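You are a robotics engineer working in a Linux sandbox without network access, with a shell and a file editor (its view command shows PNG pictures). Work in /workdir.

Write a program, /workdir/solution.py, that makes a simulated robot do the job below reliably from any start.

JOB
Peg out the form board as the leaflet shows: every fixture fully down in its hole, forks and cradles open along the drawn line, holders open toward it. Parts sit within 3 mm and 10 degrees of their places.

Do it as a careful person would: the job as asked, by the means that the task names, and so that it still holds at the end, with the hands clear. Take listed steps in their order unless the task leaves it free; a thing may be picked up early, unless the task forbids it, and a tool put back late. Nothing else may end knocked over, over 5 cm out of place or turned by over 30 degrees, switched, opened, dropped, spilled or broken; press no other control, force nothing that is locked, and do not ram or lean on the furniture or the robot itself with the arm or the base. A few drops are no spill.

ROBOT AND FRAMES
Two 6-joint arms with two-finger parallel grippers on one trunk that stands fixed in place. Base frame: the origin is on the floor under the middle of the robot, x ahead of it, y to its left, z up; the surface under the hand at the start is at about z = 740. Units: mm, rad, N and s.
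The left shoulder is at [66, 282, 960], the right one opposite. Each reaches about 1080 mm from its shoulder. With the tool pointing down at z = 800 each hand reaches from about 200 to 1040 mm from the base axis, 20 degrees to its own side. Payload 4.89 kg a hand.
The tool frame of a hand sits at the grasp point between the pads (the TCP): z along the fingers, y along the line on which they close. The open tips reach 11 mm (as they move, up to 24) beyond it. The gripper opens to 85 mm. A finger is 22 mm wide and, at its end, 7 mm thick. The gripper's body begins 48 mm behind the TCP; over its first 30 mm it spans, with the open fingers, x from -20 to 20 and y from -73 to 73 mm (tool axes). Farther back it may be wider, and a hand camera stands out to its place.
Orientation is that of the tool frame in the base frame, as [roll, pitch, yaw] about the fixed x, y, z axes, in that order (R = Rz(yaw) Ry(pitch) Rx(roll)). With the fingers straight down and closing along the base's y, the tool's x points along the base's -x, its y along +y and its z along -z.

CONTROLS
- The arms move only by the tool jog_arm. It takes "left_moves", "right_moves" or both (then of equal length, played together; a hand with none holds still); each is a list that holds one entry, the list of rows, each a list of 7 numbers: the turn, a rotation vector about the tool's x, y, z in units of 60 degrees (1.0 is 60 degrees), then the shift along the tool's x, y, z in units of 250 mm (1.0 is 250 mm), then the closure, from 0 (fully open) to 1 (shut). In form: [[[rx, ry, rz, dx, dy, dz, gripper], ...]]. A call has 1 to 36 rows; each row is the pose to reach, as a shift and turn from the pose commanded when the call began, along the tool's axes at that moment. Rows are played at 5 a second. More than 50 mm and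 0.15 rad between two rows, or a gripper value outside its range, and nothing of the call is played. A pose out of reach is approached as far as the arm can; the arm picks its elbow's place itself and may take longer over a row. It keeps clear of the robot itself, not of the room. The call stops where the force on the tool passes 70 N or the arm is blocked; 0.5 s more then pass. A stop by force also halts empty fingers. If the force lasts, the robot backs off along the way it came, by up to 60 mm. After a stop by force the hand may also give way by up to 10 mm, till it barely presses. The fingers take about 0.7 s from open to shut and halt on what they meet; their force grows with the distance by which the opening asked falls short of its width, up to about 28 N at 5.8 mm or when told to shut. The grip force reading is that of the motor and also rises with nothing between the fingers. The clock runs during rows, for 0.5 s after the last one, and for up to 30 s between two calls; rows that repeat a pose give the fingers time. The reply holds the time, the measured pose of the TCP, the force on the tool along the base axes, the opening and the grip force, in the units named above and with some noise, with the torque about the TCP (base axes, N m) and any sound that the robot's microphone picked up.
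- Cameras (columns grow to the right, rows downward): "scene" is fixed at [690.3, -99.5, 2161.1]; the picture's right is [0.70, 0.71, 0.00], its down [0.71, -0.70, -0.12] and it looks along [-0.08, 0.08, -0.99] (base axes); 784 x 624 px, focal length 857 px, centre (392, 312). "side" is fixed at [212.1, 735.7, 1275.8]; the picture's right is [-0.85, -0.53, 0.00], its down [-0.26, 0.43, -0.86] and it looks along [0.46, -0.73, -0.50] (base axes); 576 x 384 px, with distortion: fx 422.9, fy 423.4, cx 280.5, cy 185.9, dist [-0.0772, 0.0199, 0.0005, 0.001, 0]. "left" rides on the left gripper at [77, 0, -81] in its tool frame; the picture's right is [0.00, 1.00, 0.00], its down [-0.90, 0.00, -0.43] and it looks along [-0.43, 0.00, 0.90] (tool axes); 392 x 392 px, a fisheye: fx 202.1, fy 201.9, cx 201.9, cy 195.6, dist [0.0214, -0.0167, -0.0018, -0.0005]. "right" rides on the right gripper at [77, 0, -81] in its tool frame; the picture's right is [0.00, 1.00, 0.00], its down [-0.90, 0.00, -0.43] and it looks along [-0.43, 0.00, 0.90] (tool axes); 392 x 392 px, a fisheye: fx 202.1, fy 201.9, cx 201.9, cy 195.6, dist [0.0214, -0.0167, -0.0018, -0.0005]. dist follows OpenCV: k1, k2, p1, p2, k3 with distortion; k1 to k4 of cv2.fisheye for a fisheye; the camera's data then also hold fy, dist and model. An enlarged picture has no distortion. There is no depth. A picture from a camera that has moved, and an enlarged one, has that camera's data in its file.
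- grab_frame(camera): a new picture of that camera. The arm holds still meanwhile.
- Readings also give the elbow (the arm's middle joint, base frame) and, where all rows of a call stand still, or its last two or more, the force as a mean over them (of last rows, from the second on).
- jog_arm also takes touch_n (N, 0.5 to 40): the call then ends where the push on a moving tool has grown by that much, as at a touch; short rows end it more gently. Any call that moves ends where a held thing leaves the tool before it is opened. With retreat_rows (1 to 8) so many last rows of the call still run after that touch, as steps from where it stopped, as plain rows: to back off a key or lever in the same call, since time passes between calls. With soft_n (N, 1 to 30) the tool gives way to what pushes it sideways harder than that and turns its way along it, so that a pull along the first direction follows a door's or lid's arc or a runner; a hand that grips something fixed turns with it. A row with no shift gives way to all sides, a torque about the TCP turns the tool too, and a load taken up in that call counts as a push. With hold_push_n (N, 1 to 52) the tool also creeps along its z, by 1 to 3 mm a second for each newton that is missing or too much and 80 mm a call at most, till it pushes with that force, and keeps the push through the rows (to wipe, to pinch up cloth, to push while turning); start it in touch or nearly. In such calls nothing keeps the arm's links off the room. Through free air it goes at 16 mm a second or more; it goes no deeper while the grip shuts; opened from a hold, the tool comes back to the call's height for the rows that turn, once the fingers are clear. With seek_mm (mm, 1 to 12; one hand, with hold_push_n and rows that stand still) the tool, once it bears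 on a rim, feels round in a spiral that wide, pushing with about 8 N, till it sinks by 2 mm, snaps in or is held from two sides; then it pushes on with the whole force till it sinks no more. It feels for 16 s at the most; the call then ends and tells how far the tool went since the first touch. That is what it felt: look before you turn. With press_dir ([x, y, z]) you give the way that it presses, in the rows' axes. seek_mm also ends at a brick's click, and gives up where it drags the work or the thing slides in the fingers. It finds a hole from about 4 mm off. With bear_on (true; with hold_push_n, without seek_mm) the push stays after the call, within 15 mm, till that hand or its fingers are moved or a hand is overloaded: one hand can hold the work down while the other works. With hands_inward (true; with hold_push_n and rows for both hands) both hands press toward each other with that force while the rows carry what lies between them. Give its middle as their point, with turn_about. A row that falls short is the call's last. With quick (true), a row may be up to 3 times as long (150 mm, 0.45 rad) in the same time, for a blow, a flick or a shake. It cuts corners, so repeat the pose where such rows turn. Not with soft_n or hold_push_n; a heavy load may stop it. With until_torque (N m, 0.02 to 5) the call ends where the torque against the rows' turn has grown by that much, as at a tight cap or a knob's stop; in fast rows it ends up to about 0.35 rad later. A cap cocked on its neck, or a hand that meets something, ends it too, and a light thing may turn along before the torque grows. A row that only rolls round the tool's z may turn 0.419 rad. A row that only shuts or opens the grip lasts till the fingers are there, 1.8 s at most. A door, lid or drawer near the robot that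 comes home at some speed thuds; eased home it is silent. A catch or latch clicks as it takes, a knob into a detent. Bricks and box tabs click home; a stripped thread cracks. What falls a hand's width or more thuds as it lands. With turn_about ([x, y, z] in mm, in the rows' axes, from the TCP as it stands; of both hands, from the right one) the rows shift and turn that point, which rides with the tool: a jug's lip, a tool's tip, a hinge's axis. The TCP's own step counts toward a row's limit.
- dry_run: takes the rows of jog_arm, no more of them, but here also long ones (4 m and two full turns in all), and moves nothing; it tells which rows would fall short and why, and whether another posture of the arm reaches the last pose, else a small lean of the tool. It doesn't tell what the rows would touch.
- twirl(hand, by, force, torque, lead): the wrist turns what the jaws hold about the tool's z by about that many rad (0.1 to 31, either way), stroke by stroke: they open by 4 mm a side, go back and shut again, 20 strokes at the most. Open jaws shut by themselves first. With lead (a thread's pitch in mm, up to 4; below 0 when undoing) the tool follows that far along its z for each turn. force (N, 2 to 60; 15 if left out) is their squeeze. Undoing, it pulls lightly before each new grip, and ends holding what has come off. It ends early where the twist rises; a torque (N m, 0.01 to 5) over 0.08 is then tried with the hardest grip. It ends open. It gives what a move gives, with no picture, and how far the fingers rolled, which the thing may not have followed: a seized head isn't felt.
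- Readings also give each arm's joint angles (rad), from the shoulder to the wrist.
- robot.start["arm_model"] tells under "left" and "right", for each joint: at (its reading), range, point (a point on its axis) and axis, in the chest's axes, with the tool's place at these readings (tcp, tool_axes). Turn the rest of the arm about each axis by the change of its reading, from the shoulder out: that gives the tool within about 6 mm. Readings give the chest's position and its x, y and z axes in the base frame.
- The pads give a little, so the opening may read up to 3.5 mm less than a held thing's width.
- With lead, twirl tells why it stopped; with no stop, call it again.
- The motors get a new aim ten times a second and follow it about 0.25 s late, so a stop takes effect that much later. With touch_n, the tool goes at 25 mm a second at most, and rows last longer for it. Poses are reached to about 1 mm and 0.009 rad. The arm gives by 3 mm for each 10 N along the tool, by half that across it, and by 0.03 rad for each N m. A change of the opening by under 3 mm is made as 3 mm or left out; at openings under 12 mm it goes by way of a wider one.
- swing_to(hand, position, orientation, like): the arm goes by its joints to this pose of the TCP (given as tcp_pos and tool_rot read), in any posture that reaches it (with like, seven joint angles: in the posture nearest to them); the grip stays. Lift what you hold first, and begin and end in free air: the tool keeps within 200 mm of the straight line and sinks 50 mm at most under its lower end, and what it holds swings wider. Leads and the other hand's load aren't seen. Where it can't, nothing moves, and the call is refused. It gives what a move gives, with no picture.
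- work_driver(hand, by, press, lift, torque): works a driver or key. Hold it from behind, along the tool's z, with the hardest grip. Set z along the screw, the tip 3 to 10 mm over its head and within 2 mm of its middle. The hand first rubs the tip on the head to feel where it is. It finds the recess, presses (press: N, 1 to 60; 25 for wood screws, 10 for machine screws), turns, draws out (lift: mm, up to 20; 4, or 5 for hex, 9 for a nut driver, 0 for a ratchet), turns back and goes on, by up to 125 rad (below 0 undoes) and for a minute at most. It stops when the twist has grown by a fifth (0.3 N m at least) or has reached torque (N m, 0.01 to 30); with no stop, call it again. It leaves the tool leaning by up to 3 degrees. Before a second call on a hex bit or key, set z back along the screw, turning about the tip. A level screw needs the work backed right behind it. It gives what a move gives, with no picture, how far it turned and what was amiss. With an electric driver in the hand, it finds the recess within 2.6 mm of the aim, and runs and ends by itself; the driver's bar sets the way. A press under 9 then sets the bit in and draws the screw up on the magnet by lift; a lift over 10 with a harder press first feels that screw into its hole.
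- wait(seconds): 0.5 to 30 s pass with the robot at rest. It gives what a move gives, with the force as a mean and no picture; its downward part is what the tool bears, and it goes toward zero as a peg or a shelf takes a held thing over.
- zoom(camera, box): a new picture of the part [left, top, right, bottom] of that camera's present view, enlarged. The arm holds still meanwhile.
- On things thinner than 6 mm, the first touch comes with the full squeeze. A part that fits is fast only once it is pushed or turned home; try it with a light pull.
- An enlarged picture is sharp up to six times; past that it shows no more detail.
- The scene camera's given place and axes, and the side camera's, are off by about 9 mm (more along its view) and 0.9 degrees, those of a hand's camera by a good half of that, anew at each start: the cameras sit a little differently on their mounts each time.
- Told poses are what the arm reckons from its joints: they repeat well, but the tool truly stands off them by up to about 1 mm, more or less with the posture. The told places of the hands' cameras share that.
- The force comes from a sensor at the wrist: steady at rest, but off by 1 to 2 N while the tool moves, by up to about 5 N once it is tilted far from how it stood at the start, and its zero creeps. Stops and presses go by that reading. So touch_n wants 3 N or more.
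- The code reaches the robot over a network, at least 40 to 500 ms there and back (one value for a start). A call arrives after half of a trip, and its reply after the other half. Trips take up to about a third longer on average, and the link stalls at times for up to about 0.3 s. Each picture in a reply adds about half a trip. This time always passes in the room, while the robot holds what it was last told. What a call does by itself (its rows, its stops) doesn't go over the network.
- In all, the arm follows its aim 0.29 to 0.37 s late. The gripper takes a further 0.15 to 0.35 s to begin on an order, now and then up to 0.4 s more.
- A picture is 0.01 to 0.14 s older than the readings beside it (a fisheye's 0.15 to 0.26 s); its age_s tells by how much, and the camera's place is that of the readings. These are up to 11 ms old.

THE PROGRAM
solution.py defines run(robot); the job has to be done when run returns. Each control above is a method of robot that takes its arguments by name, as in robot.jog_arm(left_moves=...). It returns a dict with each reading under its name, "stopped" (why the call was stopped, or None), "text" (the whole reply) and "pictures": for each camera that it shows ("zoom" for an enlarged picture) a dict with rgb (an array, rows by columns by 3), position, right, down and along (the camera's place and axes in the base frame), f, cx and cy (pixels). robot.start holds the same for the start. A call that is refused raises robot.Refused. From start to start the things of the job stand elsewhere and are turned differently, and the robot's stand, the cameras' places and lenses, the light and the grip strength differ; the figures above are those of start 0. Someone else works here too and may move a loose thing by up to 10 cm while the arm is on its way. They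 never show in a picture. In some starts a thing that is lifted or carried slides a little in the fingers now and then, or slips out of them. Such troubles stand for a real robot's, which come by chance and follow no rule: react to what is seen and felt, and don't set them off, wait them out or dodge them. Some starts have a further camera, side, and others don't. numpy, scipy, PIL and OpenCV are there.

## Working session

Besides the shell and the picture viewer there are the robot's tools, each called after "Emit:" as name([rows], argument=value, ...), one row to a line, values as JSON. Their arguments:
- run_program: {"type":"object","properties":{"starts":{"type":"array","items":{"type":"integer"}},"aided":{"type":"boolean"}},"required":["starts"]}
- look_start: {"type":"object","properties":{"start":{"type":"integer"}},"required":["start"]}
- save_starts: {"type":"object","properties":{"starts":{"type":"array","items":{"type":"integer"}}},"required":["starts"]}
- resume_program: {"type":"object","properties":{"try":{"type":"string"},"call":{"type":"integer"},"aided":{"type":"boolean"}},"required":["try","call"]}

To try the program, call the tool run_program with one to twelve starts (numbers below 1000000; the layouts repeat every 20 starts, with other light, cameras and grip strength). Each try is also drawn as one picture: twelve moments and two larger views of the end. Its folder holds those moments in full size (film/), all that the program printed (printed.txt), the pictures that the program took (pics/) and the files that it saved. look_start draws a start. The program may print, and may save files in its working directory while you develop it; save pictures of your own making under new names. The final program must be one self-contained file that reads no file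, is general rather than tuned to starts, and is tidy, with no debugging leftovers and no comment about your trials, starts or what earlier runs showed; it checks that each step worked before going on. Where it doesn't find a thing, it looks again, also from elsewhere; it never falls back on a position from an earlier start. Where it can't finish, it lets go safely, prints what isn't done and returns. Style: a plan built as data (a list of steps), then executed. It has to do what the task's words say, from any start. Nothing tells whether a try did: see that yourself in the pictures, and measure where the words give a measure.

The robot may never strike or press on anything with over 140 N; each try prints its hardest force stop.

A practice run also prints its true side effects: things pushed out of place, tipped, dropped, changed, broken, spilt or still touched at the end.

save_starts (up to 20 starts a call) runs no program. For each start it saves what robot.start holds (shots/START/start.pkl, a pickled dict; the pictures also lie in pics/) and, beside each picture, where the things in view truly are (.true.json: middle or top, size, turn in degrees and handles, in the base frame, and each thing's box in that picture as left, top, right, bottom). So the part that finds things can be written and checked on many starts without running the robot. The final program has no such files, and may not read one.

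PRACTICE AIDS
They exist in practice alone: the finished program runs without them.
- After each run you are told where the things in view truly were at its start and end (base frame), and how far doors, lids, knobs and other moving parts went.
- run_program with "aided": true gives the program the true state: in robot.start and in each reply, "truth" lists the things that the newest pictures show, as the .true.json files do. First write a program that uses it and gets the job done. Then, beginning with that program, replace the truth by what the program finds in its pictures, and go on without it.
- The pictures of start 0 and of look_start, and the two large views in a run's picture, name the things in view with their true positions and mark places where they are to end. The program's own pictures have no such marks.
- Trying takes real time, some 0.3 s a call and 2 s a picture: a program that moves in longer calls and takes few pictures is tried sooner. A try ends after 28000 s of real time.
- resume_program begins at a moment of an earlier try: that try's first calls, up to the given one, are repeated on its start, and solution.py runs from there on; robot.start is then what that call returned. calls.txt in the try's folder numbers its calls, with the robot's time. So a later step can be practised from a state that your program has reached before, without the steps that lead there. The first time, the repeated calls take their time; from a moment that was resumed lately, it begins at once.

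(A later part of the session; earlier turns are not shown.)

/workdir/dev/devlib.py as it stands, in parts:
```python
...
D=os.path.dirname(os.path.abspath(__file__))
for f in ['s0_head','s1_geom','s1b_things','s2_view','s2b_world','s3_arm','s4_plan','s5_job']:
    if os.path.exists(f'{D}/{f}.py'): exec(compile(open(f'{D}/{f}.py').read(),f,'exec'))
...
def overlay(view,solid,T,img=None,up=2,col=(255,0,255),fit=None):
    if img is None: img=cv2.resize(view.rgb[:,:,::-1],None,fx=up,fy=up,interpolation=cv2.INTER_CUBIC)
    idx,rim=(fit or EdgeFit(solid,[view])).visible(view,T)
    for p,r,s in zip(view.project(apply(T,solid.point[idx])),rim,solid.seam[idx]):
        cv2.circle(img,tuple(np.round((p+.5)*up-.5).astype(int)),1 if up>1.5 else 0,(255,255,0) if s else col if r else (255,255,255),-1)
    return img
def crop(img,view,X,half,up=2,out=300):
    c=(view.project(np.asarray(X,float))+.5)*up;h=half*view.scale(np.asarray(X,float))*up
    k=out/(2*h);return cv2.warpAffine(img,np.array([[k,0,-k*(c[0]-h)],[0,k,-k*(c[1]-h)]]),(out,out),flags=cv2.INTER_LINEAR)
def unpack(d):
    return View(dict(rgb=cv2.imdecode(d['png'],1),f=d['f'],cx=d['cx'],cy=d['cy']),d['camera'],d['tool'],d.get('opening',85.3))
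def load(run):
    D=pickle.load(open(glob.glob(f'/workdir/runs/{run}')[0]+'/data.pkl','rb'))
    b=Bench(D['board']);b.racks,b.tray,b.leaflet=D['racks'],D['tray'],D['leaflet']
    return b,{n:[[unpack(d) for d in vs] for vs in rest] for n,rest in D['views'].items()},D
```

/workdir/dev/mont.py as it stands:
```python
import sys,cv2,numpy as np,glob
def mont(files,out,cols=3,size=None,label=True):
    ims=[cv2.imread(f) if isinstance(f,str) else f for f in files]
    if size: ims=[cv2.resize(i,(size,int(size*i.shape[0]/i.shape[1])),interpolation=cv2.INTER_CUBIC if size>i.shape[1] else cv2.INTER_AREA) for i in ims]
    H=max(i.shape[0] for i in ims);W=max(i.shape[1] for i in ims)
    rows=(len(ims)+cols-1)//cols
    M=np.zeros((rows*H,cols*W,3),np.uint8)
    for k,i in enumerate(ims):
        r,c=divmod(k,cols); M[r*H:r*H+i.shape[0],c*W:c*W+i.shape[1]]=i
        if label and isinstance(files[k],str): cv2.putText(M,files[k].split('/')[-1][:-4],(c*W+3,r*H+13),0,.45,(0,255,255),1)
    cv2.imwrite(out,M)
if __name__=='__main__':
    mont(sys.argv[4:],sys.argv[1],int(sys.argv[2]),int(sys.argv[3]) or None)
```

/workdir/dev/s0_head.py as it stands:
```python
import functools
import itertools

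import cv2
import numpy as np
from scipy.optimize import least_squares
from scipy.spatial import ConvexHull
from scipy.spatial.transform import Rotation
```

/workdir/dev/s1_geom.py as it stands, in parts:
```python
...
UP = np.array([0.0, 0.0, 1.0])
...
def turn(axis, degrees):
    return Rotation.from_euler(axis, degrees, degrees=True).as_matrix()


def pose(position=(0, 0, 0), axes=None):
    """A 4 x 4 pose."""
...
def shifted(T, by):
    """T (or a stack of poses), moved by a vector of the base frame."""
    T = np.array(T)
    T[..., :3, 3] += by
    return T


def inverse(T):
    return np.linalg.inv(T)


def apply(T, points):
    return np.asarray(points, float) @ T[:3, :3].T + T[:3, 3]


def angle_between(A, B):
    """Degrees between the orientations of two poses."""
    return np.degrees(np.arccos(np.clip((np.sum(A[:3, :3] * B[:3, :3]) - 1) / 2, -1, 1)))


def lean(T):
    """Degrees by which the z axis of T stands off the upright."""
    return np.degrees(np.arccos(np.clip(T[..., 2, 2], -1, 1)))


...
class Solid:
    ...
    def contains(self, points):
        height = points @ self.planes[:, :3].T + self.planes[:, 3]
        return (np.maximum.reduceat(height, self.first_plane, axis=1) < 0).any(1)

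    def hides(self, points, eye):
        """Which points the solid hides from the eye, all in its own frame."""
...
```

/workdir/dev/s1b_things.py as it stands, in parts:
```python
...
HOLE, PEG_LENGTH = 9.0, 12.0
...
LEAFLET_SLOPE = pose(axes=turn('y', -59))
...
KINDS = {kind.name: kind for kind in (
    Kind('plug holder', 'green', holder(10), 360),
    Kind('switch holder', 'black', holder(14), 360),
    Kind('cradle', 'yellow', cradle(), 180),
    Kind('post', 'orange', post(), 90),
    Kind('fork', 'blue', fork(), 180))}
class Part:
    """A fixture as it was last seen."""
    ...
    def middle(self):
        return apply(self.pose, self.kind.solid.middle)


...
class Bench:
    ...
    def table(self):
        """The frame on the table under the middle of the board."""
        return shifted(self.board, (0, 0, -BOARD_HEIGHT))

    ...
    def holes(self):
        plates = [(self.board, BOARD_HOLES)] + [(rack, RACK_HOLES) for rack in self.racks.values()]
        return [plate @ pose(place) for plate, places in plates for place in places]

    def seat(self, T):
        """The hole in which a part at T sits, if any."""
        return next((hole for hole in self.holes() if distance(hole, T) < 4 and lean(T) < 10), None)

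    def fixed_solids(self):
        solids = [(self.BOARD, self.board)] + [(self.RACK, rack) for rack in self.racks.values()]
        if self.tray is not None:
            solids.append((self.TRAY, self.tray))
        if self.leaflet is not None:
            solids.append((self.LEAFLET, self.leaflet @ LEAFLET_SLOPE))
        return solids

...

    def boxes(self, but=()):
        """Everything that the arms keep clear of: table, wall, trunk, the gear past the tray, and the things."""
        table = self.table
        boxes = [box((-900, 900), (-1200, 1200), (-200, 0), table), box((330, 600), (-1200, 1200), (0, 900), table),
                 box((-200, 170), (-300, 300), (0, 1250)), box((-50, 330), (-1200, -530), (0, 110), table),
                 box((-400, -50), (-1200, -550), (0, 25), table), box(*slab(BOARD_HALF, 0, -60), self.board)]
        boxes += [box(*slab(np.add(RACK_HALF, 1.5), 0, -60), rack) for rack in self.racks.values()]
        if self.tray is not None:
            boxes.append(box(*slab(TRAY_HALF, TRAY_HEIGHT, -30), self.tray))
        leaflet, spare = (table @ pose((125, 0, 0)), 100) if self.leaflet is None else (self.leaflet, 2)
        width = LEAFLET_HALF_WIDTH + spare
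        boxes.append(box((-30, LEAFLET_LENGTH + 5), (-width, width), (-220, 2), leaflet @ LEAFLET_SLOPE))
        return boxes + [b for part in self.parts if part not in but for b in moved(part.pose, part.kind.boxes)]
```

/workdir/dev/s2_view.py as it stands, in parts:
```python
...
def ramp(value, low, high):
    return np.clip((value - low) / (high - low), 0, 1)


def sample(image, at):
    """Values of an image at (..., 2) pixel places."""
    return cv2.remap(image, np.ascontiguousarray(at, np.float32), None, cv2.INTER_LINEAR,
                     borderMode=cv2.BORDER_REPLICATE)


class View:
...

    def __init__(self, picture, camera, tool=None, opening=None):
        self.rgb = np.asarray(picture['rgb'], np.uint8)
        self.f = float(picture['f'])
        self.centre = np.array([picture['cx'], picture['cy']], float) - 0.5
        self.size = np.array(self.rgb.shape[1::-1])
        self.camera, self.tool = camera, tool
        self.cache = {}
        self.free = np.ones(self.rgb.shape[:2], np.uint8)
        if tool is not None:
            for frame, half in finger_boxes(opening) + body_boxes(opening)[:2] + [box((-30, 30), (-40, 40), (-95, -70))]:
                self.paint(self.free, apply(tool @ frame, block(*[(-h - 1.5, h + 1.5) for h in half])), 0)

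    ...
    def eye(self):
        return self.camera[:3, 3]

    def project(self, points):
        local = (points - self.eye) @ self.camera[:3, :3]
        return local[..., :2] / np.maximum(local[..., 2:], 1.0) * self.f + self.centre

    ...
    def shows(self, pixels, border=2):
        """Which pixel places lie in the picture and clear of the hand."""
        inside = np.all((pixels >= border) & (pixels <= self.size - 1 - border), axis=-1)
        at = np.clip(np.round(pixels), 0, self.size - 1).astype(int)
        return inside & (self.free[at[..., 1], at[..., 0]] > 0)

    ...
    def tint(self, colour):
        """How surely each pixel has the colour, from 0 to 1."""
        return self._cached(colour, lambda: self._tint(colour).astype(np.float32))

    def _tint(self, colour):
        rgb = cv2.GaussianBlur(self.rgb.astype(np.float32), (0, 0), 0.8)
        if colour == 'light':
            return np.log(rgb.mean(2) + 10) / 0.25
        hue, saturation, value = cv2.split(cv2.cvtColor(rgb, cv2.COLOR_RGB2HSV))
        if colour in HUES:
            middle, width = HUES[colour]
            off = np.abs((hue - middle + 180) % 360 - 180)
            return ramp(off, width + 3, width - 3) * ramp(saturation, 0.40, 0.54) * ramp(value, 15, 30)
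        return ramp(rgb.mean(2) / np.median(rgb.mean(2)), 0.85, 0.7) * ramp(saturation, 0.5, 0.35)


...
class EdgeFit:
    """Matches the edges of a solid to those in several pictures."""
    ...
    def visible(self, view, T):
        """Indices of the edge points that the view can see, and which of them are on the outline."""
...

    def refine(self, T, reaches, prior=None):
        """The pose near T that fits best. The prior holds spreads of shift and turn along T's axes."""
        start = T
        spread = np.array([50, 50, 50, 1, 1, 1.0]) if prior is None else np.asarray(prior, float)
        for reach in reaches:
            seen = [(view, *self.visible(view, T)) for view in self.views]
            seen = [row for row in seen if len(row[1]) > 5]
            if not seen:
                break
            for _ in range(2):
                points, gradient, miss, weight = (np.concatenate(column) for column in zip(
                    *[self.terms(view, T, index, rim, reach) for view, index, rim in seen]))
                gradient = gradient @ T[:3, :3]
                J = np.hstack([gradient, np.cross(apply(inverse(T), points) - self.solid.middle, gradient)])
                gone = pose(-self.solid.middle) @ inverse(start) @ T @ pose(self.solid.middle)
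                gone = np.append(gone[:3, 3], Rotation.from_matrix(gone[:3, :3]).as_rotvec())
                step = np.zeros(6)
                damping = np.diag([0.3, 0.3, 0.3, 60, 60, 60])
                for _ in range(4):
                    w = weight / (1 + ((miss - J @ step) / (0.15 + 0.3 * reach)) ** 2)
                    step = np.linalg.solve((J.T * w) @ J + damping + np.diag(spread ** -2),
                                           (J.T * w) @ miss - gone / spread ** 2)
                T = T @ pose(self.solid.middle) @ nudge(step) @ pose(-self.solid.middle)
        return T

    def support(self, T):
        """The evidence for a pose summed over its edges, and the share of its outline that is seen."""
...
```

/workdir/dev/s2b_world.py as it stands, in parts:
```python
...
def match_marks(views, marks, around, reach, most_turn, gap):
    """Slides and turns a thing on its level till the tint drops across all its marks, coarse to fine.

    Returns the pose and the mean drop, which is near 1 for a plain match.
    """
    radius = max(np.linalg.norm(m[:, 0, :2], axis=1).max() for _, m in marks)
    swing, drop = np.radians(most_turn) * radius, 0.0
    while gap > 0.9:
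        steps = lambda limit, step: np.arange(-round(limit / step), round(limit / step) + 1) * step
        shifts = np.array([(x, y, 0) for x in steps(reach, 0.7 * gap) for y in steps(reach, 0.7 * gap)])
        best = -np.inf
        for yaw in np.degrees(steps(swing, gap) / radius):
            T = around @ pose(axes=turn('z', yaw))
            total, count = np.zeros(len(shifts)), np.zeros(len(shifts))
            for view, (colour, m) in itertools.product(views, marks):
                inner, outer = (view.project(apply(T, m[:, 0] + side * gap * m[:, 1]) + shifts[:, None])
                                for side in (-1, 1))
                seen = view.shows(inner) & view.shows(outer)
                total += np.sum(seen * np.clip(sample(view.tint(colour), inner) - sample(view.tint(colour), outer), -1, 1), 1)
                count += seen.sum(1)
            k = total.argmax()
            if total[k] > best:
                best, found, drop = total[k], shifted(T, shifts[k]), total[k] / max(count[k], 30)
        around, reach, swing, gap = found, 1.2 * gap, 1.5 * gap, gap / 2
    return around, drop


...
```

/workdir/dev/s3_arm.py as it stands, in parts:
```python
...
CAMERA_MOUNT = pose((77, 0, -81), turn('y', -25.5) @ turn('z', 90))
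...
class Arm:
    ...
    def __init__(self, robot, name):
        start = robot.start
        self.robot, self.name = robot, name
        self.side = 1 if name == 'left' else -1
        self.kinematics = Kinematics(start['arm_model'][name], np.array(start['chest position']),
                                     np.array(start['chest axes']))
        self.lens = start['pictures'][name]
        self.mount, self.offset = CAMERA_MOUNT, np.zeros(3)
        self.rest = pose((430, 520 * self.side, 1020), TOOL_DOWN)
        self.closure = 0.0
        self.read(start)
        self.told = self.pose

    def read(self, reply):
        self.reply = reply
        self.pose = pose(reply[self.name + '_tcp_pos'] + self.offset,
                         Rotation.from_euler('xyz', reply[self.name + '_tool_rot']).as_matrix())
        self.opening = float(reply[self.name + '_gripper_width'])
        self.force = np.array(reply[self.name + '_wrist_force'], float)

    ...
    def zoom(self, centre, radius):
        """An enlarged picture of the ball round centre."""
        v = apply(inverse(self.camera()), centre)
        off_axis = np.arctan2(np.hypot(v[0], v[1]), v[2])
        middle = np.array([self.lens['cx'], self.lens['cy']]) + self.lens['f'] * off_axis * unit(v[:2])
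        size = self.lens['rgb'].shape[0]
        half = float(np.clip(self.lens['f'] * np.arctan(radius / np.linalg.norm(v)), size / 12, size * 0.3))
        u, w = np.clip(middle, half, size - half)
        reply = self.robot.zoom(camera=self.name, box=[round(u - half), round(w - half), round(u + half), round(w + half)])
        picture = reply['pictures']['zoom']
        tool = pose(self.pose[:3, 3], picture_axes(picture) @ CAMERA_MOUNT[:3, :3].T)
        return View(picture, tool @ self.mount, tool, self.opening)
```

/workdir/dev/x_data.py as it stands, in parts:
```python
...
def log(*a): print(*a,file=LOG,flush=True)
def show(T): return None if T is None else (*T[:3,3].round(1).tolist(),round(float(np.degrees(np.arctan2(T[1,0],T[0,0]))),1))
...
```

View /tmp/a.png

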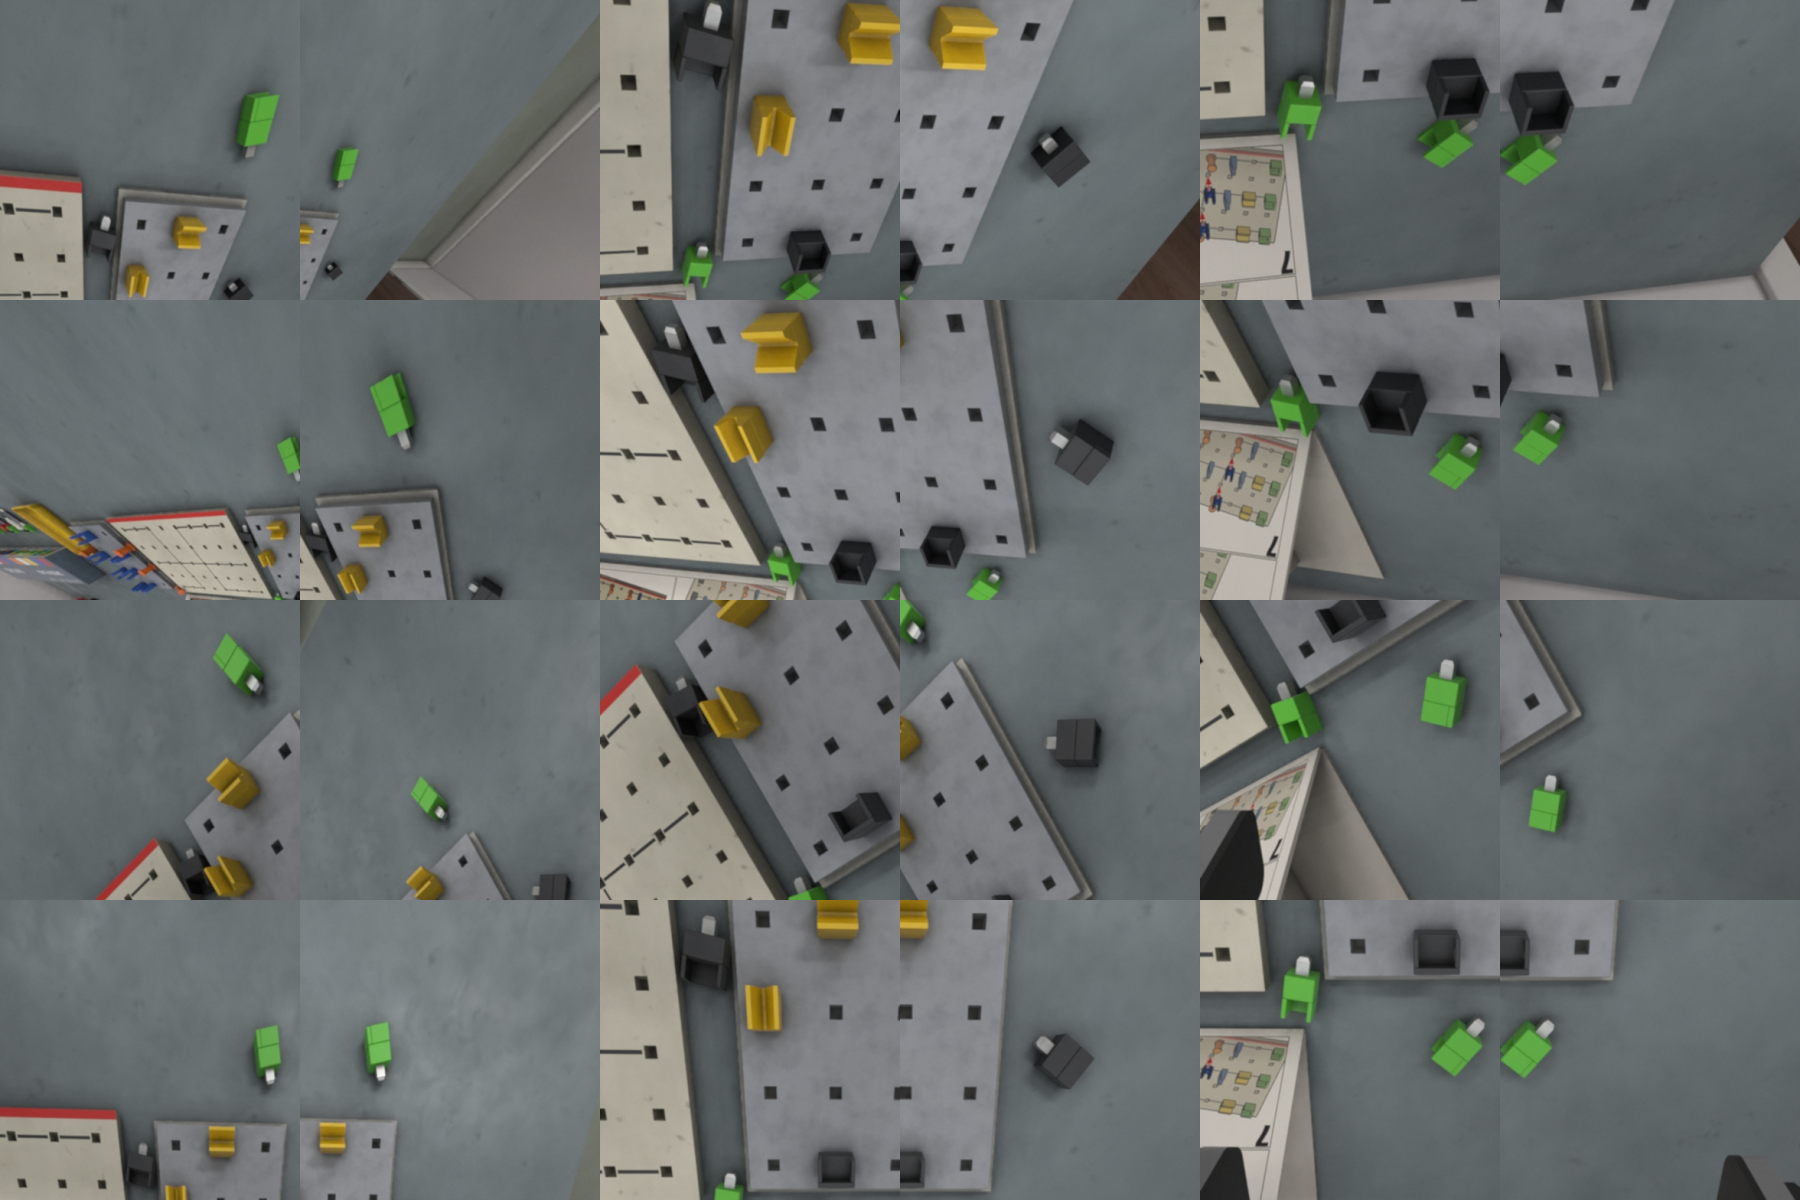

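```bash
cd /workdir/dev; python3 - <<'E'
s=open('s2_view.py').read()
s=s.replace("def __init__(self, picture, camera, tool=None, opening=None):","def __init__(self, picture, camera, tool=None, opening=None, table_shade=100.0):")
s=s.replace("self.camera, self.tool = camera, tool\n","self.camera, self.tool, self.table_shade = camera, tool, table_shade\n")
s=s.replace("return ramp(rgb.mean(2) / np.median(rgb.mean(2)), 0.85, 0.7) * ramp(saturation, 0.5, 0.35)",
"return ramp(rgb.mean(2) / self.table_shade, 0.88, 0.52) * ramp(saturation * value / (value + 15), 0.42, 0.28)")
s=s.replace('''    def refine(self, T, reaches, prior=None):
        """The pose near T that fits best. The prior holds spreads of shift and turn along T's axes."""
        start = T
        spread = np.array([50, 50, 50, 1, 1, 1.0]) if prior is None else np.asarray(prior, float)
''','''    def refine(self, T, reaches, spreads=(50, 50, 50, 1, 1, 1), axes=np.eye(3)):
        """The pose near T that fits best. The spreads tell how far it may shift and turn along the axes."""
        start = T
        firmness = np.kron(np.eye(2), T[:3, :3].T @ axes) / np.asarray(spreads, float)
        firmness = firmness @ firmness.T
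''')
s=s.replace('''                    step = np.linalg.solve((J.T * w) @ J + damping + np.diag(spread ** -2),
                                           (J.T * w) @ miss - gone / spread ** 2)
''','''                    step = np.linalg.solve((J.T * w) @ J + damping + firmness, (J.T * w) @ miss - firmness @ gone)
''')
open('s2_view.py','w').write(s)
s=open('s2b_world.py').read()
s=s.replace("best, found, drop = total[k], shifted(T, shifts[k]), total[k] / max(count[k], 30)","best, found, mean = total[k], shifted(T, shifts[k]), total[k] / max(count[k], 30)")
s=s.replace("        around, reach, swing, gap = found,","        drop = max(drop, mean) if gap < 5.5 else 0.0\n        around, reach, swing, gap = found,")
open('s2b_world.py','w').write(s)
s=open('s3_arm.py').read()
s=s.replace("self.mount, self.offset = CAMERA_MOUNT, np.zeros(3)","self.mount, self.offset, self.table_shade = CAMERA_MOUNT, np.zeros(3), 100.0")
s=s.replace("tool, self.opening)","tool, self.opening, self.table_shade)")
open('s3_arm.py','w').write(s)
s=open('devlib.py').read()
s=s.replace("'s2b_world',","'s2b_world','s2c_parts',").replace("'s4_plan',","'s4_plan','s4b_grasp',")
s=s.replace("    return b,{n:[[unpack(d) for d in vs] for vs in rest] for n,rest in D['views'].items()},D","""    V={n:[[unpack(d) for d in vs] for vs in rest] for n,rest in D['views'].items()}
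    for n,(w0,w,c) in V.items():
        sh=np.percentile(np.concatenate([v.rgb.mean(2)[v.free>0] for v in w0]),35)
        for v in w0+w+c: v.table_shade=sh
    return b,V,D""")
open('devlib.py','w').write(s)
E
cat > s2c_parts.py <<'E'
# ------------------------------------------------------------------ finding the fixtures

Fit = collections.namedtuple('Fit', 'score outline colour pose')
ON_ITS_LEVEL = (3, 3, 0.1, 0.003, 0.003, 0.2)


def best_views(views, point):
    """For each place of the camera, the view that shows a point best."""
    chosen = {}
    for view in views:
        at, scale = view.project(point), view.scale(point)
        merit = min(at.min() / scale, (view.size - at).min() / scale, 30) + view.f / 400
        key = tuple(view.eye.round())
        if view.shows(at, border=6) and merit > chosen.get(key, (0, None))[0]:
            chosen[key] = merit, view
    return [view for _, view in chosen.values()]


@functools.lru_cache(maxsize=None)
def orientations(kind, usual):
    """Ways for a part to rest: the usual ones, or all the others."""
    rolls = (0,) if kind.is_round else range(0, kind.symmetry, 90 if usual else 45)
    level = [turn('z', yaw) @ turn('y', tilt) for tilt in (0, 180) for yaw in
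             ((0,) if kind.is_round else range(0, kind.symmetry, 15))]
    return (level if usual else []) + [turn('z', heading) @ turn('y', tilt) @ turn('z', roll)
                                       for tilt in ((90, 50) if usual else (22, 45, 68, 90, 115, 140))
                                       for heading in range(0, 360, 15) for roll in rolls]


class Matcher:
    """Works out how a part of some kind lies near a point."""

    def __init__(self, bench, kind, views, point, but=None):
        self.bench, self.kind, self.point, self.but = bench, kind, point, but
        self.views = best_views(views, point)
        self.edges = EdgeFit(kind.solid, self.views, bench.occluders(point, but), kind.colour)

    def colour_share(self, T):
        """How much of the body shows the part's colour."""
        solid, values = self.kind.solid, [np.zeros(1)]
        for view in self.views:
            index, _ = self.edges.visible(view, T)
            index = index[solid.owner[index] > 0]
            if len(index):
                at = view.project(apply(T, solid.point[index] - 1.5 * solid.outward[index]))
                values.append(sample(view.tint(self.kind.colour), at[None])[0])
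        return float(np.mean(np.concatenate(values)))

    def sunk(self, T):
        """How deep the part would be in the table or in a plate."""
        solid = self.kind.solid
        points = apply(T, solid.point[solid.owner > 0] if self.bench.seat(T) is not None else solid.point)
        depth = self.bench.table[2, 3] - points[:, 2].min()
        for plate, place in self.bench.plates():
            heights = apply(inverse(place), points) @ plate.planes[:, :3].T + plate.planes[:, 3]
            depth = max(depth, -heights.max(1).min())
        return depth

    def rate(self, T):
        score, outline = self.edges.support(T)
        return Fit(score - 25 * max(0, self.sunk(T) - 2), outline, self.colour_share(T), T)

    def plain(self, fit):
        return fit.outline > 0.55 and fit.colour > 0.55 and fit.score > 0

    def best_of(self, guesses, reaches, **limits):
        return sorted((self.rate(self.edges.refine(T, reaches, **limits)) for T in guesses), key=lambda f: -f.score)

    def turned(self, T):
        """The poses that look much like T."""
        yaws = range(0, 90, 10) if self.kind.is_round else range(0, self.kind.symmetry, 90)
        return [T @ pose(axes=turn('z', yaw)) for yaw in yaws]

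    def in_hole(self, hole):
        """The best fit of the part seated in a hole."""
        guesses = [hole] if self.kind.is_round else self.turned(hole)
        return self.best_of(guesses, (2, 1), spreads=(1, 1, 0.4, 0.01, 0.01, 0.002 if self.kind.is_round else 0.1))[0]

    def evidence(self, view):
        """For each pixel: above zero where it has the colour, below where not, zero where it can't tell."""
        image = view.tint(self.kind.colour) - 0.5
        taken, screened = np.zeros((2, *image.shape), np.uint8)
        foot = np.append(self.point[:2], self.bench.table[2, 3] + 4)
        for solid, T in self.edges.others:
            if solid.radius < 50:
                taken |= view.outline(solid, T)
            elif (solid.hides(apply(inverse(T), [foot]), apply(inverse(T), view.eye))[0]
                  and not solid.contains(apply(inverse(T), [foot]))[0]):
                screened |= view.outline(solid, T)
        return np.where(taken | (1 - view.free), 0, np.where(screened, np.maximum(image, 0), image)).astype(np.float32)

    def outline_guesses(self, turns, count):
        """Poses whose outlines cover the colour best in all views."""
        solid = self.kind.solid
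        shifts = np.array(list(itertools.product(range(-14, 15, 2), range(-14, 15, 2), range(-12, 13, 3))))
        body = [piece - solid.middle - (0, 0, PEG_LENGTH / 2) for piece in solid.pieces[1:]]
        scores = np.zeros((len(turns), len(shifts)))
        for view in self.views:
            at, k = view.project(self.point), 0.6 / view.scale(self.point)
            patch = cv2.warpAffine(cv2.GaussianBlur(self.evidence(view), (0, 0), 0.4 / k),
                                   np.column_stack([k * np.eye(2), 44 - k * at]), (89, 89))
            u, v = np.clip(np.round((view.project(self.point + shifts) - at) * k) + 20, 0, 40).astype(int).T
            flat = k * (view.project(self.point + np.eye(3)) - at)
            for row, R in zip(scores, turns):
                shape = np.zeros((49, 49), np.uint8)
                for piece in body:
                    corners = np.round((piece @ R.T @ flat + 24) * 8).astype(np.int32)
                    cv2.fillConvexPoly(shape, cv2.convexHull(corners), 1, shift=3)
                template = 1.6 * shape - 0.6 * cv2.dilate(shape, np.ones((5, 5), np.uint8))
                row += cv2.matchTemplate(patch, template.astype(np.float32), cv2.TM_CCORR)[v, u]
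        guesses = []
        for n in np.argsort(-scores.max(1)):
            T = pose(self.point + shifts[scores[n].argmax()] - turns[n] @ (solid.middle + (0, 0, PEG_LENGTH / 2)), turns[n])
            if all(angle_between(T, other) > 24 for other in guesses):
                guesses.append(T)
            if len(guesses) == count:
                break
        return guesses

    def anywhere(self):
        """The best fit of the part in any pose."""
        fits = []
        for usual in (True, False):
            guesses = self.outline_guesses(orientations(self.kind, usual), 5 if self.kind.is_round else 14)
            leaders = self.best_of(guesses, (4, 2))[:3]
            fits += self.best_of([fit.pose for fit in leaders], (2, 1.2, 0.8))
            best = max(fits, key=lambda fit: fit.score)
            if best.outline > 0.72 or best.colour < 0.4:
                break
        return self.best_of(self.turned(best.pose), (1.5, 0.8))[0]


def colour_peaks(bench, colour, views, centre, half):
    """Yields places where the colour shows from all sides and no known part accounts for it."""
    axes = [np.arange(-h, h + 1, 4.0) for h in half] + [np.array([9.0, 17, 25, 33, 41])]
    points = np.stack(np.meshgrid(*axes, indexing='ij'), -1) + np.append(centre[:2], bench.table[2, 3])
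    points = points.reshape(len(axes[0]), -1, 3)
    allowed = np.ones(points.shape[:2], bool)
    for solid, T in bench.plates():
        allowed &= ~solid.contains(apply(inverse(T), points.reshape(-1, 3) - 4 * UP)).reshape(allowed.shape)
    places = [view.project(points).astype(np.float32) for view in views]
    shown = [view.shows(at) for view, at in zip(views, places)]
    known = None
    while True:
        if known != len(bench.parts):
            known, stations = len(bench.parts), collections.defaultdict(lambda: np.zeros((3, *allowed.shape)))
            things = [(part.kind.solid, part.pose) for part in bench.parts] + bench.screens()
            for view, at, seen in zip(views, places, shown):
                taken = np.zeros(view.free.shape, np.uint8)
                for solid, T in things:
                    taken |= view.outline(solid, T)
                size = (round(7 * view.f / 380) | 1,) * 2
                untold = 1 - cv2.dilate(taken, np.ones(size, np.uint8)).astype(np.float32)
                stations[tuple(view.eye.round())] += seen * np.array([
                    sample(cv2.blur(view.tint(colour) * untold, size), at), sample(cv2.blur(untold, size), at), seen])
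            tinted, told = sum(s[:2] / np.maximum(s[2], 1) for s in stations.values())
            strength = tinted / np.maximum(told + 0.3, 1.8)
            strength = cv2.blur(strength.reshape(len(axes[0]), len(axes[1]), -1), (3, 3)).reshape(allowed.shape)
        k = np.unravel_index(np.argmax(strength * allowed), allowed.shape)
        if strength[k] * allowed[k] < 0.45:
            return
        allowed &= np.linalg.norm(points - points[k], axis=2) > 14
        yield points[k]


def find_parts(bench, views, centre, half):
    """Replace what is known of the parts on a piece of ground by what the views show."""
    inside = lambda point, spare=0: np.all(np.abs(point[:2] - centre[:2]) < np.add(half, spare))
    bench.parts = [part for part in bench.parts if not inside(part.middle)]
    taken = lambda point: any(np.linalg.norm(part.middle - point) < 13 for part in bench.parts)
    for hole in bench.holes():
        stem = apply(hole, [(0, 0, 6), (0, 0, 14)])
        if inside(stem[0]) and not taken(stem[1]):
            seen = best_views(views, stem[1])
            fits = []
            for kind in KINDS.values():
                if seen and np.mean([sample(v.tint(kind.colour), v.project(stem)[None]) for v in seen]) > 0.5:
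                    matcher = Matcher(bench, kind, views, stem[1])
                    fit = matcher.in_hole(hole)
                    if matcher.plain(fit) and fit.outline > 0.62 and bench.seat(fit.pose) is not None:
                        fits.append((fit.score, Part(kind, fit.pose)))
            bench.parts += [max(fits, key=lambda f: f[0])[1]] if fits else []
    for kind in sorted(KINDS.values(), key=lambda kind: kind.colour == 'black'):
        for point in itertools.islice(colour_peaks(bench, kind.colour, views, centre, half), 10):
            matcher = Matcher(bench, kind, views, point)
            if len(matcher.views) > 1:
                fit = matcher.anywhere()
                part = Part(kind, fit.pose)
                if matcher.plain(fit) and not taken(part.middle):
                    bench.parts.append(part)
E
python3 - <<'E'
s=open('s1b_things.py').read()
a=s.index("    def fixed_solids(self):");b=s.index("    def boxes(self, but=()):")
s=s[:a]+'''    def plates(self):
        return [(self.BOARD, self.board)] + [(self.RACK, rack) for rack in self.racks.values()]

    def screens(self):
        """The large things that have the colours of fixtures on them."""
        return ([(self.TRAY, self.tray)] if self.tray is not None else []) + (
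            [(self.LEAFLET, self.leaflet @ LEAFLET_SLOPE)] if self.leaflet is not None else [])

    def occluders(self, point, but=None):
        """The solids that may hide something at a point."""
        near = [(solid, T) for solid, T in self.plates() + self.screens()
                if np.max(solid.planes @ inverse(T) @ np.append(point, 1)) < 70]
        return near + [(part.kind.solid, part.pose) for part in self.parts
                       if part is not but and np.linalg.norm(part.middle - point) < 75]

'''+s[b:]
open('s1b_things.py','w').write(s)
s=open('s0_head.py').read().replace("import functools","import collections\nimport functools");open('s0_head.py','w').write(s)
E
cat > t_det.py <<'E'
from devlib import *
import devlib
NAMES={'plug holder':'plug holder','switch holder':'switch holder','ferrite cradle':'cradle','corner post':'post','routing fork':'fork'}
VERB='-v' in sys.argv
_any=Matcher.anywhere;_ih=Matcher.in_hole
FITS=[]
def anywhere(s):
    t=time.time();f=_any(s);FITS.append((s.kind.name,f))
    if VERB: print('  any',s.kind.name,s.point.round(),apply(f.pose,s.kind.solid.middle).round(),'lean %.0f'%lean(f.pose),np.round(f[:3],2),len(s.views),'%.1fs'%(time.time()-t))
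    return f
def in_hole(s,h):
    f=_ih(s,h);FITS.append((s.kind.name,f))
    if VERB: print('  hole',s.kind.name,s.point.round(),np.round(f[:3],2))
    return f
Matcher.anywhere=anywhere;Matcher.in_hole=in_hole
def compare(b,truth):
    out=[];left=list(b.parts);errs=[]
    for t in truth:
        if t['name'] not in NAMES: continue
        c=[p for p in left if p.kind.name==NAMES[t['name']] and np.linalg.norm(p.middle-t['centre'])<14]
        if not c: out.append('MISS %s %s tilt %s'%(t['name'],t['centre'],t['tilt']));continue
        p=min(c,key=lambda p:np.linalg.norm(p.middle-t['centre']));left.remove(p)
        e=np.linalg.norm(p.middle-t['centre']);dl=lean(p.pose)-t['tilt'];errs.append(e)
        dy=(np.degrees(np.arctan2(p.pose[1,0],p.pose[0,0]))-t['yaw']+p.kind.symmetry/2)%p.kind.symmetry-p.kind.symmetry/2 if t['tilt']<20 else 0
        if e>3.5 or abs(dl)>5 or abs(dy)>8: out.append('BAD %s %s e%.1f dl%.0f dy%.0f'%(t['name'],t['centre'],e,dl,dy))
    fk=[p for p in left if p.kind.name=='fork']
    if len(fk)!=4: out.append('forks %d'%len(fk))
    out+=['EXTRA %s %s'%(p.kind.name,p.middle.round()) for p in left if p.kind.name!='fork']
    return out,errs
if __name__=='__main__':
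  for run in [a for a in sys.argv[1:] if a[0]!='-']:
    b,V,D=load(run);t=time.time();ims=[];FITS.clear()
    for n,sd in(('left',1),('right',-1)):
        find_parts(b,V[n][2],apply(b.board,(15,315*sd,0)),(215,150))
    out,errs=compare(b,D['truth'])
    acc=[f for _,f in FITS if any(p.pose is f.pose for p in b.parts)];rej=[f for _,f in FITS if not any(p.pose is f.pose for p in b.parts)]
    print(run,'%.0fs'%(time.time()-t),'err %.1f/%.1f'%(np.median(errs),max(errs)),'min acc',np.min([f[:3] for f in acc],0).round(2),'rej',len(rej),max([(round(f.outline,2),round(f.colour,2)) for f in rej],default=None),out,flush=True)
    if '-p' in sys.argv:
        for p in b.parts:
            if b.seat(p.pose) is None:
                vs=best_views(V['left' if p.middle[1]>b.board[1,3] else 'right'][2],p.middle)
                for v in (vs[0],vs[-1]): ims.append(crop(overlay(v,p.kind.solid,p.pose,up=3,fit=EdgeFit(p.kind.solid,[v],b.occluders(p.middle,p))),v,p.middle,36,up=3,out=250))
        mont(ims,'/tmp/a.png',6)
E
python3 t_det.py 009_start0 009_start1 -v -p
```

```text
  hole switch holder [572. 224. 776.] [459.79   0.94   0.96]
  hole switch holder [572. 274. 776.] [-2.1656e+02  2.0000e-01  5.0000e-02]
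  hole switch holder [572. 324. 776.] [-2.2596e+02  1.8000e-01  7.0000e-02]
  hole cradle [628. 224. 776.] [448.4    0.96   0.99]
  hole switch holder [628. 274. 776.] [-3.1343e+02  5.0000e-02  8.0000e-02]
  hole switch holder [628. 324. 776.] [-3.0981e+02  1.0000e-01  5.0000e-02]
  hole plug holder [684. 224. 776.] [304.17   0.77   0.88]
  hole switch holder [684. 274. 776.] [-3.1689e+02  7.0000e-02  5.0000e-02]
  hole switch holder [684. 324. 776.] [-3.1442e+02  1.1000e-01  3.0000e-02]
  hole switch holder [740. 274. 776.] [404.49   0.93   0.98]
  any plug holder [536. 292. 782.] [539. 291. 762.] lean 2 [328.85   0.78   0.83] 4 1.8s
  any plug holder [572. 408. 750.] [570. 399. 750.] lean 91 [366.97   0.76   0.75] 4 1.7s
  any cradle [816. 216. 758.] [810. 213. 754.] lean 90 [442.9    0.92   0.99] 4 1.5s
  any switch holder [692. 396. 750.] [687. 385. 755.] lean 90 [434.32   0.9    0.97] 4 1.7s
  any switch holder [616. 164. 750.] [596. 179. 758.] lean 91 [-50.23   0.42   0.65] 4 6.5s
  any switch holder [680. 164. 750.] [686. 186. 759.] lean 112 [-55.93   0.4    0.65] 4 7.2s
  any switch holder [696. 164. 750.] [686. 186. 759.] lean 112 [-55.93   0.4    0.65] 4 7.5s
  any switch holder [712. 164. 750.] [701. 186. 759.] lean 112 [-58.69   0.4    0.65] 4 7.1s
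  any switch holder [632. 164. 750.] [631. 186. 759.] lean 113 [-58.92   0.39   0.65] 4 6.8s
  any switch holder [612. 192. 782.] [616. 184. 769.] lean 93 [-64.99   0.37   0.63] 4 8.4s
  any switch holder [668. 168. 758.] [681. 186. 759.] lean 113 [-40.85   0.4    0.68] 4 7.2s
  any switch holder [604. 168. 758.] [608. 184. 768.] lean 94 [-55.44   0.39   0.64] 4 7.7s
  any switch holder [728. 164. 750.] [719. 179. 761.] lean 91 [-43.74   0.39   0.5 ] 4 6.9s
  hole switch holder [ 571. -366.  776.] [-1.7269e+02  2.2000e-01  1.0000e-01]
  hole fork [ 571. -316.  776.] [418.8    0.95   0.93]
  hole switch holder [ 571. -266.  776.] [-1.7598e+02  2.6000e-01  1.1000e-01]
  hole fork [ 627. -366.  776.] [347.08   0.88   0.94]
  hole switch holder [ 627. -316.  776.] [-3.1618e+02  5.0000e-02  9.0000e-02]
  hole fork [ 627. -266.  776.] [346.82   0.86   0.9 ]
  hole fork [ 683. -366.  776.] [347.92   0.91   0.95]
  hole fork [ 683. -316.  776.] [381.22   0.89   0.93]
  hole fork [ 739. -366.  776.] [369.07   0.91   0.93]
  hole fork [ 739. -316.  776.] [410.39   0.92   0.97]
  any post [ 488. -370.  750.] [ 498. -368.  750.] lean 91 [464.35   0.94   0.97] 4 1.1s
  any post [ 552. -234.  758.] [ 553. -233.  767.] lean 0 [346.5    0.97   0.95] 4 1.1s
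  any post [ 716. -234.  758.] [ 717. -233.  767.] lean 0 [345.98   0.97   0.99] 4 1.1s
  any post [ 540. -418.  758.] [ 558. -415.  751.] lean 91 [442.66   0.92   0.91] 4 1.2s
  any switch holder [ 696. -210.  758.] [ 702. -220.  760.] lean 91 [-20.13   0.38   0.64] 4 7.0s
  any switch holder [ 708. -210.  750.] [ 700. -220.  760.] lean 88 [-23.93   0.39   0.63] 4 7.8s
  any switch holder [ 684. -210.  750.] [ 698. -220.  756.] lean 45 [43.02  0.47  0.54] 4 8.4s
  any switch holder [ 732. -210.  750.] [ 724. -216.  747.] lean 90 [-138.71    0.41    0.68] 4 6.6s
  any switch holder [ 596. -206.  750.] [ 587. -213.  753.] lean 46 [-184.68    0.26    0.57] 4 7.5s
  any switch holder [ 580. -210.  758.] [ 580. -214.  756.] lean 47 [-97.05   0.41   0.54] 4 7.5s
  any switch holder [ 620. -206.  750.] [ 603. -202.  748.] lean 89 [-249.18    0.26    0.5 ] 4 7.1s
  any switch holder [ 580. -398.  758.] [ 577. -410.  759.] lean 113 [139.51   0.59   0.54] 4 7.9s
  any switch holder [ 636. -206.  750.] [ 619. -200.  746.] lean 91 [-222.39    0.29    0.6 ] 4 7.8s
  any switch holder [ 608. -210.  758.] [ 591. -199.  743.] lean 87 [-217.04    0.33    0.63] 4 7.5s
009_start0 161s err 1.5/2.5 min acc [304.17   0.76   0.75] rej 28 (0.59, 0.54) ['BAD corner post [553.0, -233.0, 766.0] e0.9 dl0 dy17']
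  hole switch holder [571. 225. 774.] [-2.3582e+02  1.8000e-01  1.0000e-01]
  hole cradle [571. 275. 774.] [427.54   0.95   0.97]
  hole switch holder [571. 325. 774.] [-2.2942e+02  1.5000e-01  5.0000e-02]
  hole cradle [627. 225. 774.] [426.12   0.94   1.  ]
  hole switch holder [627. 275. 774.] [-3.3246e+02  3.0000e-02  9.0000e-02]
  hole switch holder [627. 325. 774.] [-3.1538e+02  1.0000e-01  5.0000e-02]
  hole switch holder [739. 275. 774.] [420.66   0.94   0.92]
  any plug holder [815. 289. 756.] [809. 294. 749.] lean 90 [328.44   0.77   0.88] 4 2.2s
  any plug holder [771. 185. 756.] [768. 185. 751.] lean 91 [395.13   0.84   0.92] 4 2.8s
  any plug holder [483. 321. 748.] [491. 324. 749.] lean 91 [380.71   0.83   0.92] 4 2.3s
  any switch holder [599. 173. 756.] [589. 181. 756.] lean 93 [147.19   0.59   0.9 ] 4 7.6s
  any switch holder [647. 397. 748.] [656. 393. 751.] lean 90 [421.24   0.91   0.92] 4 2.5s
  any switch holder [747. 173. 756.] [755. 186. 756.] lean 115 [-12.58   0.44   0.5 ] 4 8.6s
  any switch holder [619. 169. 748.] [609. 180. 756.] lean 45 [77.48  0.55  0.74] 4 8.9s
  any switch holder [567. 169. 756.] [572. 183. 759.] lean 70 [141.32   0.64   0.71] 4 8.0s
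  any switch holder [735. 169. 748.] [750. 185. 752.] lean 52 [-33.     0.4    0.49] 4 9.8s
  any switch holder [735. 177. 764.] [750. 179. 754.] lean 53 [-12.87   0.39   0.52] 4 9.3s
  any switch holder [615. 193. 780.] [604. 186. 766.] lean 87 [84.98  0.57  0.85] 4 9.9s
  any switch holder [759. 165. 748.] [753. 181. 757.] lean 93 [-26.74   0.43   0.53] 4 8.1s
  any switch holder [747. 181. 772.] [753. 187. 755.] lean 52 [-15.17   0.43   0.44] 4 8.1s
  hole switch holder [ 570. -364.  775.] [-2.5267e+02  1.5000e-01  7.0000e-02]
  hole fork [ 570. -314.  775.] [369.45   0.86   0.84]
  hole switch holder [ 570. -264.  775.] [-2.5419e+02  1.4000e-01  7.0000e-02]
  hole fork [ 626. -364.  775.] [295.04   0.79   0.88]
  hole switch holder [ 626. -314.  775.] [-3.3478e+02  4.0000e-02  9.0000e-02]
  hole fork [ 626. -264.  775.] [308.64   0.8    0.88]
  hole fork [ 682. -364.  775.] [310.52   0.83   0.91]
  hole fork [ 682. -314.  775.] [337.73   0.8    0.87]
  hole fork [ 738. -364.  775.] [314.82   0.82   0.87]
  hole fork [ 738. -314.  775.] [372.97   0.87   0.93]
  any post [ 611. -397.  756.] [ 611. -396.  766.] lean 0 [323.15   0.94   0.99] 4 1.5s
  any post [ 607. -229.  756.] [ 609. -230.  767.] lean 0 [287.13   0.89   0.96] 4 1.3s
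  any post [ 671. -233.  780.] [ 671. -232.  767.] lean 0 [298.53   0.91   0.98] 4 1.7s
  any post [ 759. -213.  756.] [ 758. -215.  758.] lean 57 [370.1    0.88   0.98] 4 1.6s
  any switch holder [ 739. -209.  756.] [ 743. -219.  760.] lean 89 [15.09  0.47  0.65] 4 8.3s
  any switch holder [ 723. -209.  756.] [ 734. -220.  756.] lean 42 [51.44  0.47  0.47] 4 8.6s
  any switch holder [ 647. -393.  756.] [ 642. -394.  754.] lean 57 [-61.14   0.23   0.57] 4 7.7s
  any switch holder [ 635. -209.  756.] [ 629. -217.  758.] lean 46 [-34.61   0.43   0.63] 4 9.0s
  any switch holder [ 631. -393.  756.] [ 615. -406.  748.] lean 48 [-133.94    0.36    0.64] 4 8.6s
  any switch holder [ 707. -209.  756.] [ 722. -211.  757.] lean 48 [-29.7    0.32   0.57] 4 9.5s
  any switch holder [ 739. -221.  772.] [ 743. -219.  760.] lean 88 [5.84 0.49 0.61] 4 8.6s
  any switch holder [ 683. -209.  756.] [ 673. -218.  751.] lean 89 [-51.09   0.42   0.65] 4 9.3s
  any switch holder [ 591. -393.  764.] [ 588. -407.  756.] lean 104 [-21.36   0.45   0.61] 4 8.7s
  any switch holder [ 619. -209.  756.] [ 609. -223.  752.] lean 53 [-26.63   0.36   0.68] 4 8.3s
009_start1 190s err 1.2/6.4 min acc [84.98  0.57  0.71] rej 23 (0.55, 0.74) ['BAD switch holder [589.0, 184.0, 751.0] e6.4 dl3 dy0', 'BAD corner post [672.0, -233.0, 766.0] e1.6 dl0 dy15', 'BAD corner post [610.0, -231.0, 766.0] e1.7 dl0 dy37', 'BAD corner post [612.0, -397.0, 766.0] e1.1 dl0 dy36', 'EXTRA switch holder [572. 183. 759.]', 'EXTRA switch holder [604. 186. 766.]']
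```

```bash
cd /workdir/dev; cat > /tmp/t.py <<'E'
import sys; sys.path.insert(0,'/workdir/dev')
from devlib import *
ims=[]
for run,X in(('009_start1',(595,184,751)),('009_start0',(595,190,751))):
    b,V,D=load(run)
    for v in best_views(V['left'][2],np.array(X,float)):
        rgb=cv2.GaussianBlur(v.rgb.astype(np.float32),(0,0),1.0)
        ch=np.log((rgb[...,0]+3)/(rgb[...,1]+3));ch2=np.log((rgb[...,2]+3)/(rgb[...,1]+3))
        a=np.clip(v.rgb[:,:,::-1]*2.0,0,255).astype(np.uint8)
        c=np.clip(np.dstack([128+ch2*700,128+0*ch,128+ch*700]),0,255).astype(np.uint8)
        t=np.dstack([(v.tint('black')*255).astype(np.uint8)]*3)
        ims.append(np.vstack([crop(i,v,X,65,up=1,out=235) for i in (a,c,t)]))
mont(ims,'/tmp/a.png',8)
E
python3 /tmp/t.py
```

```text
(no output)
```

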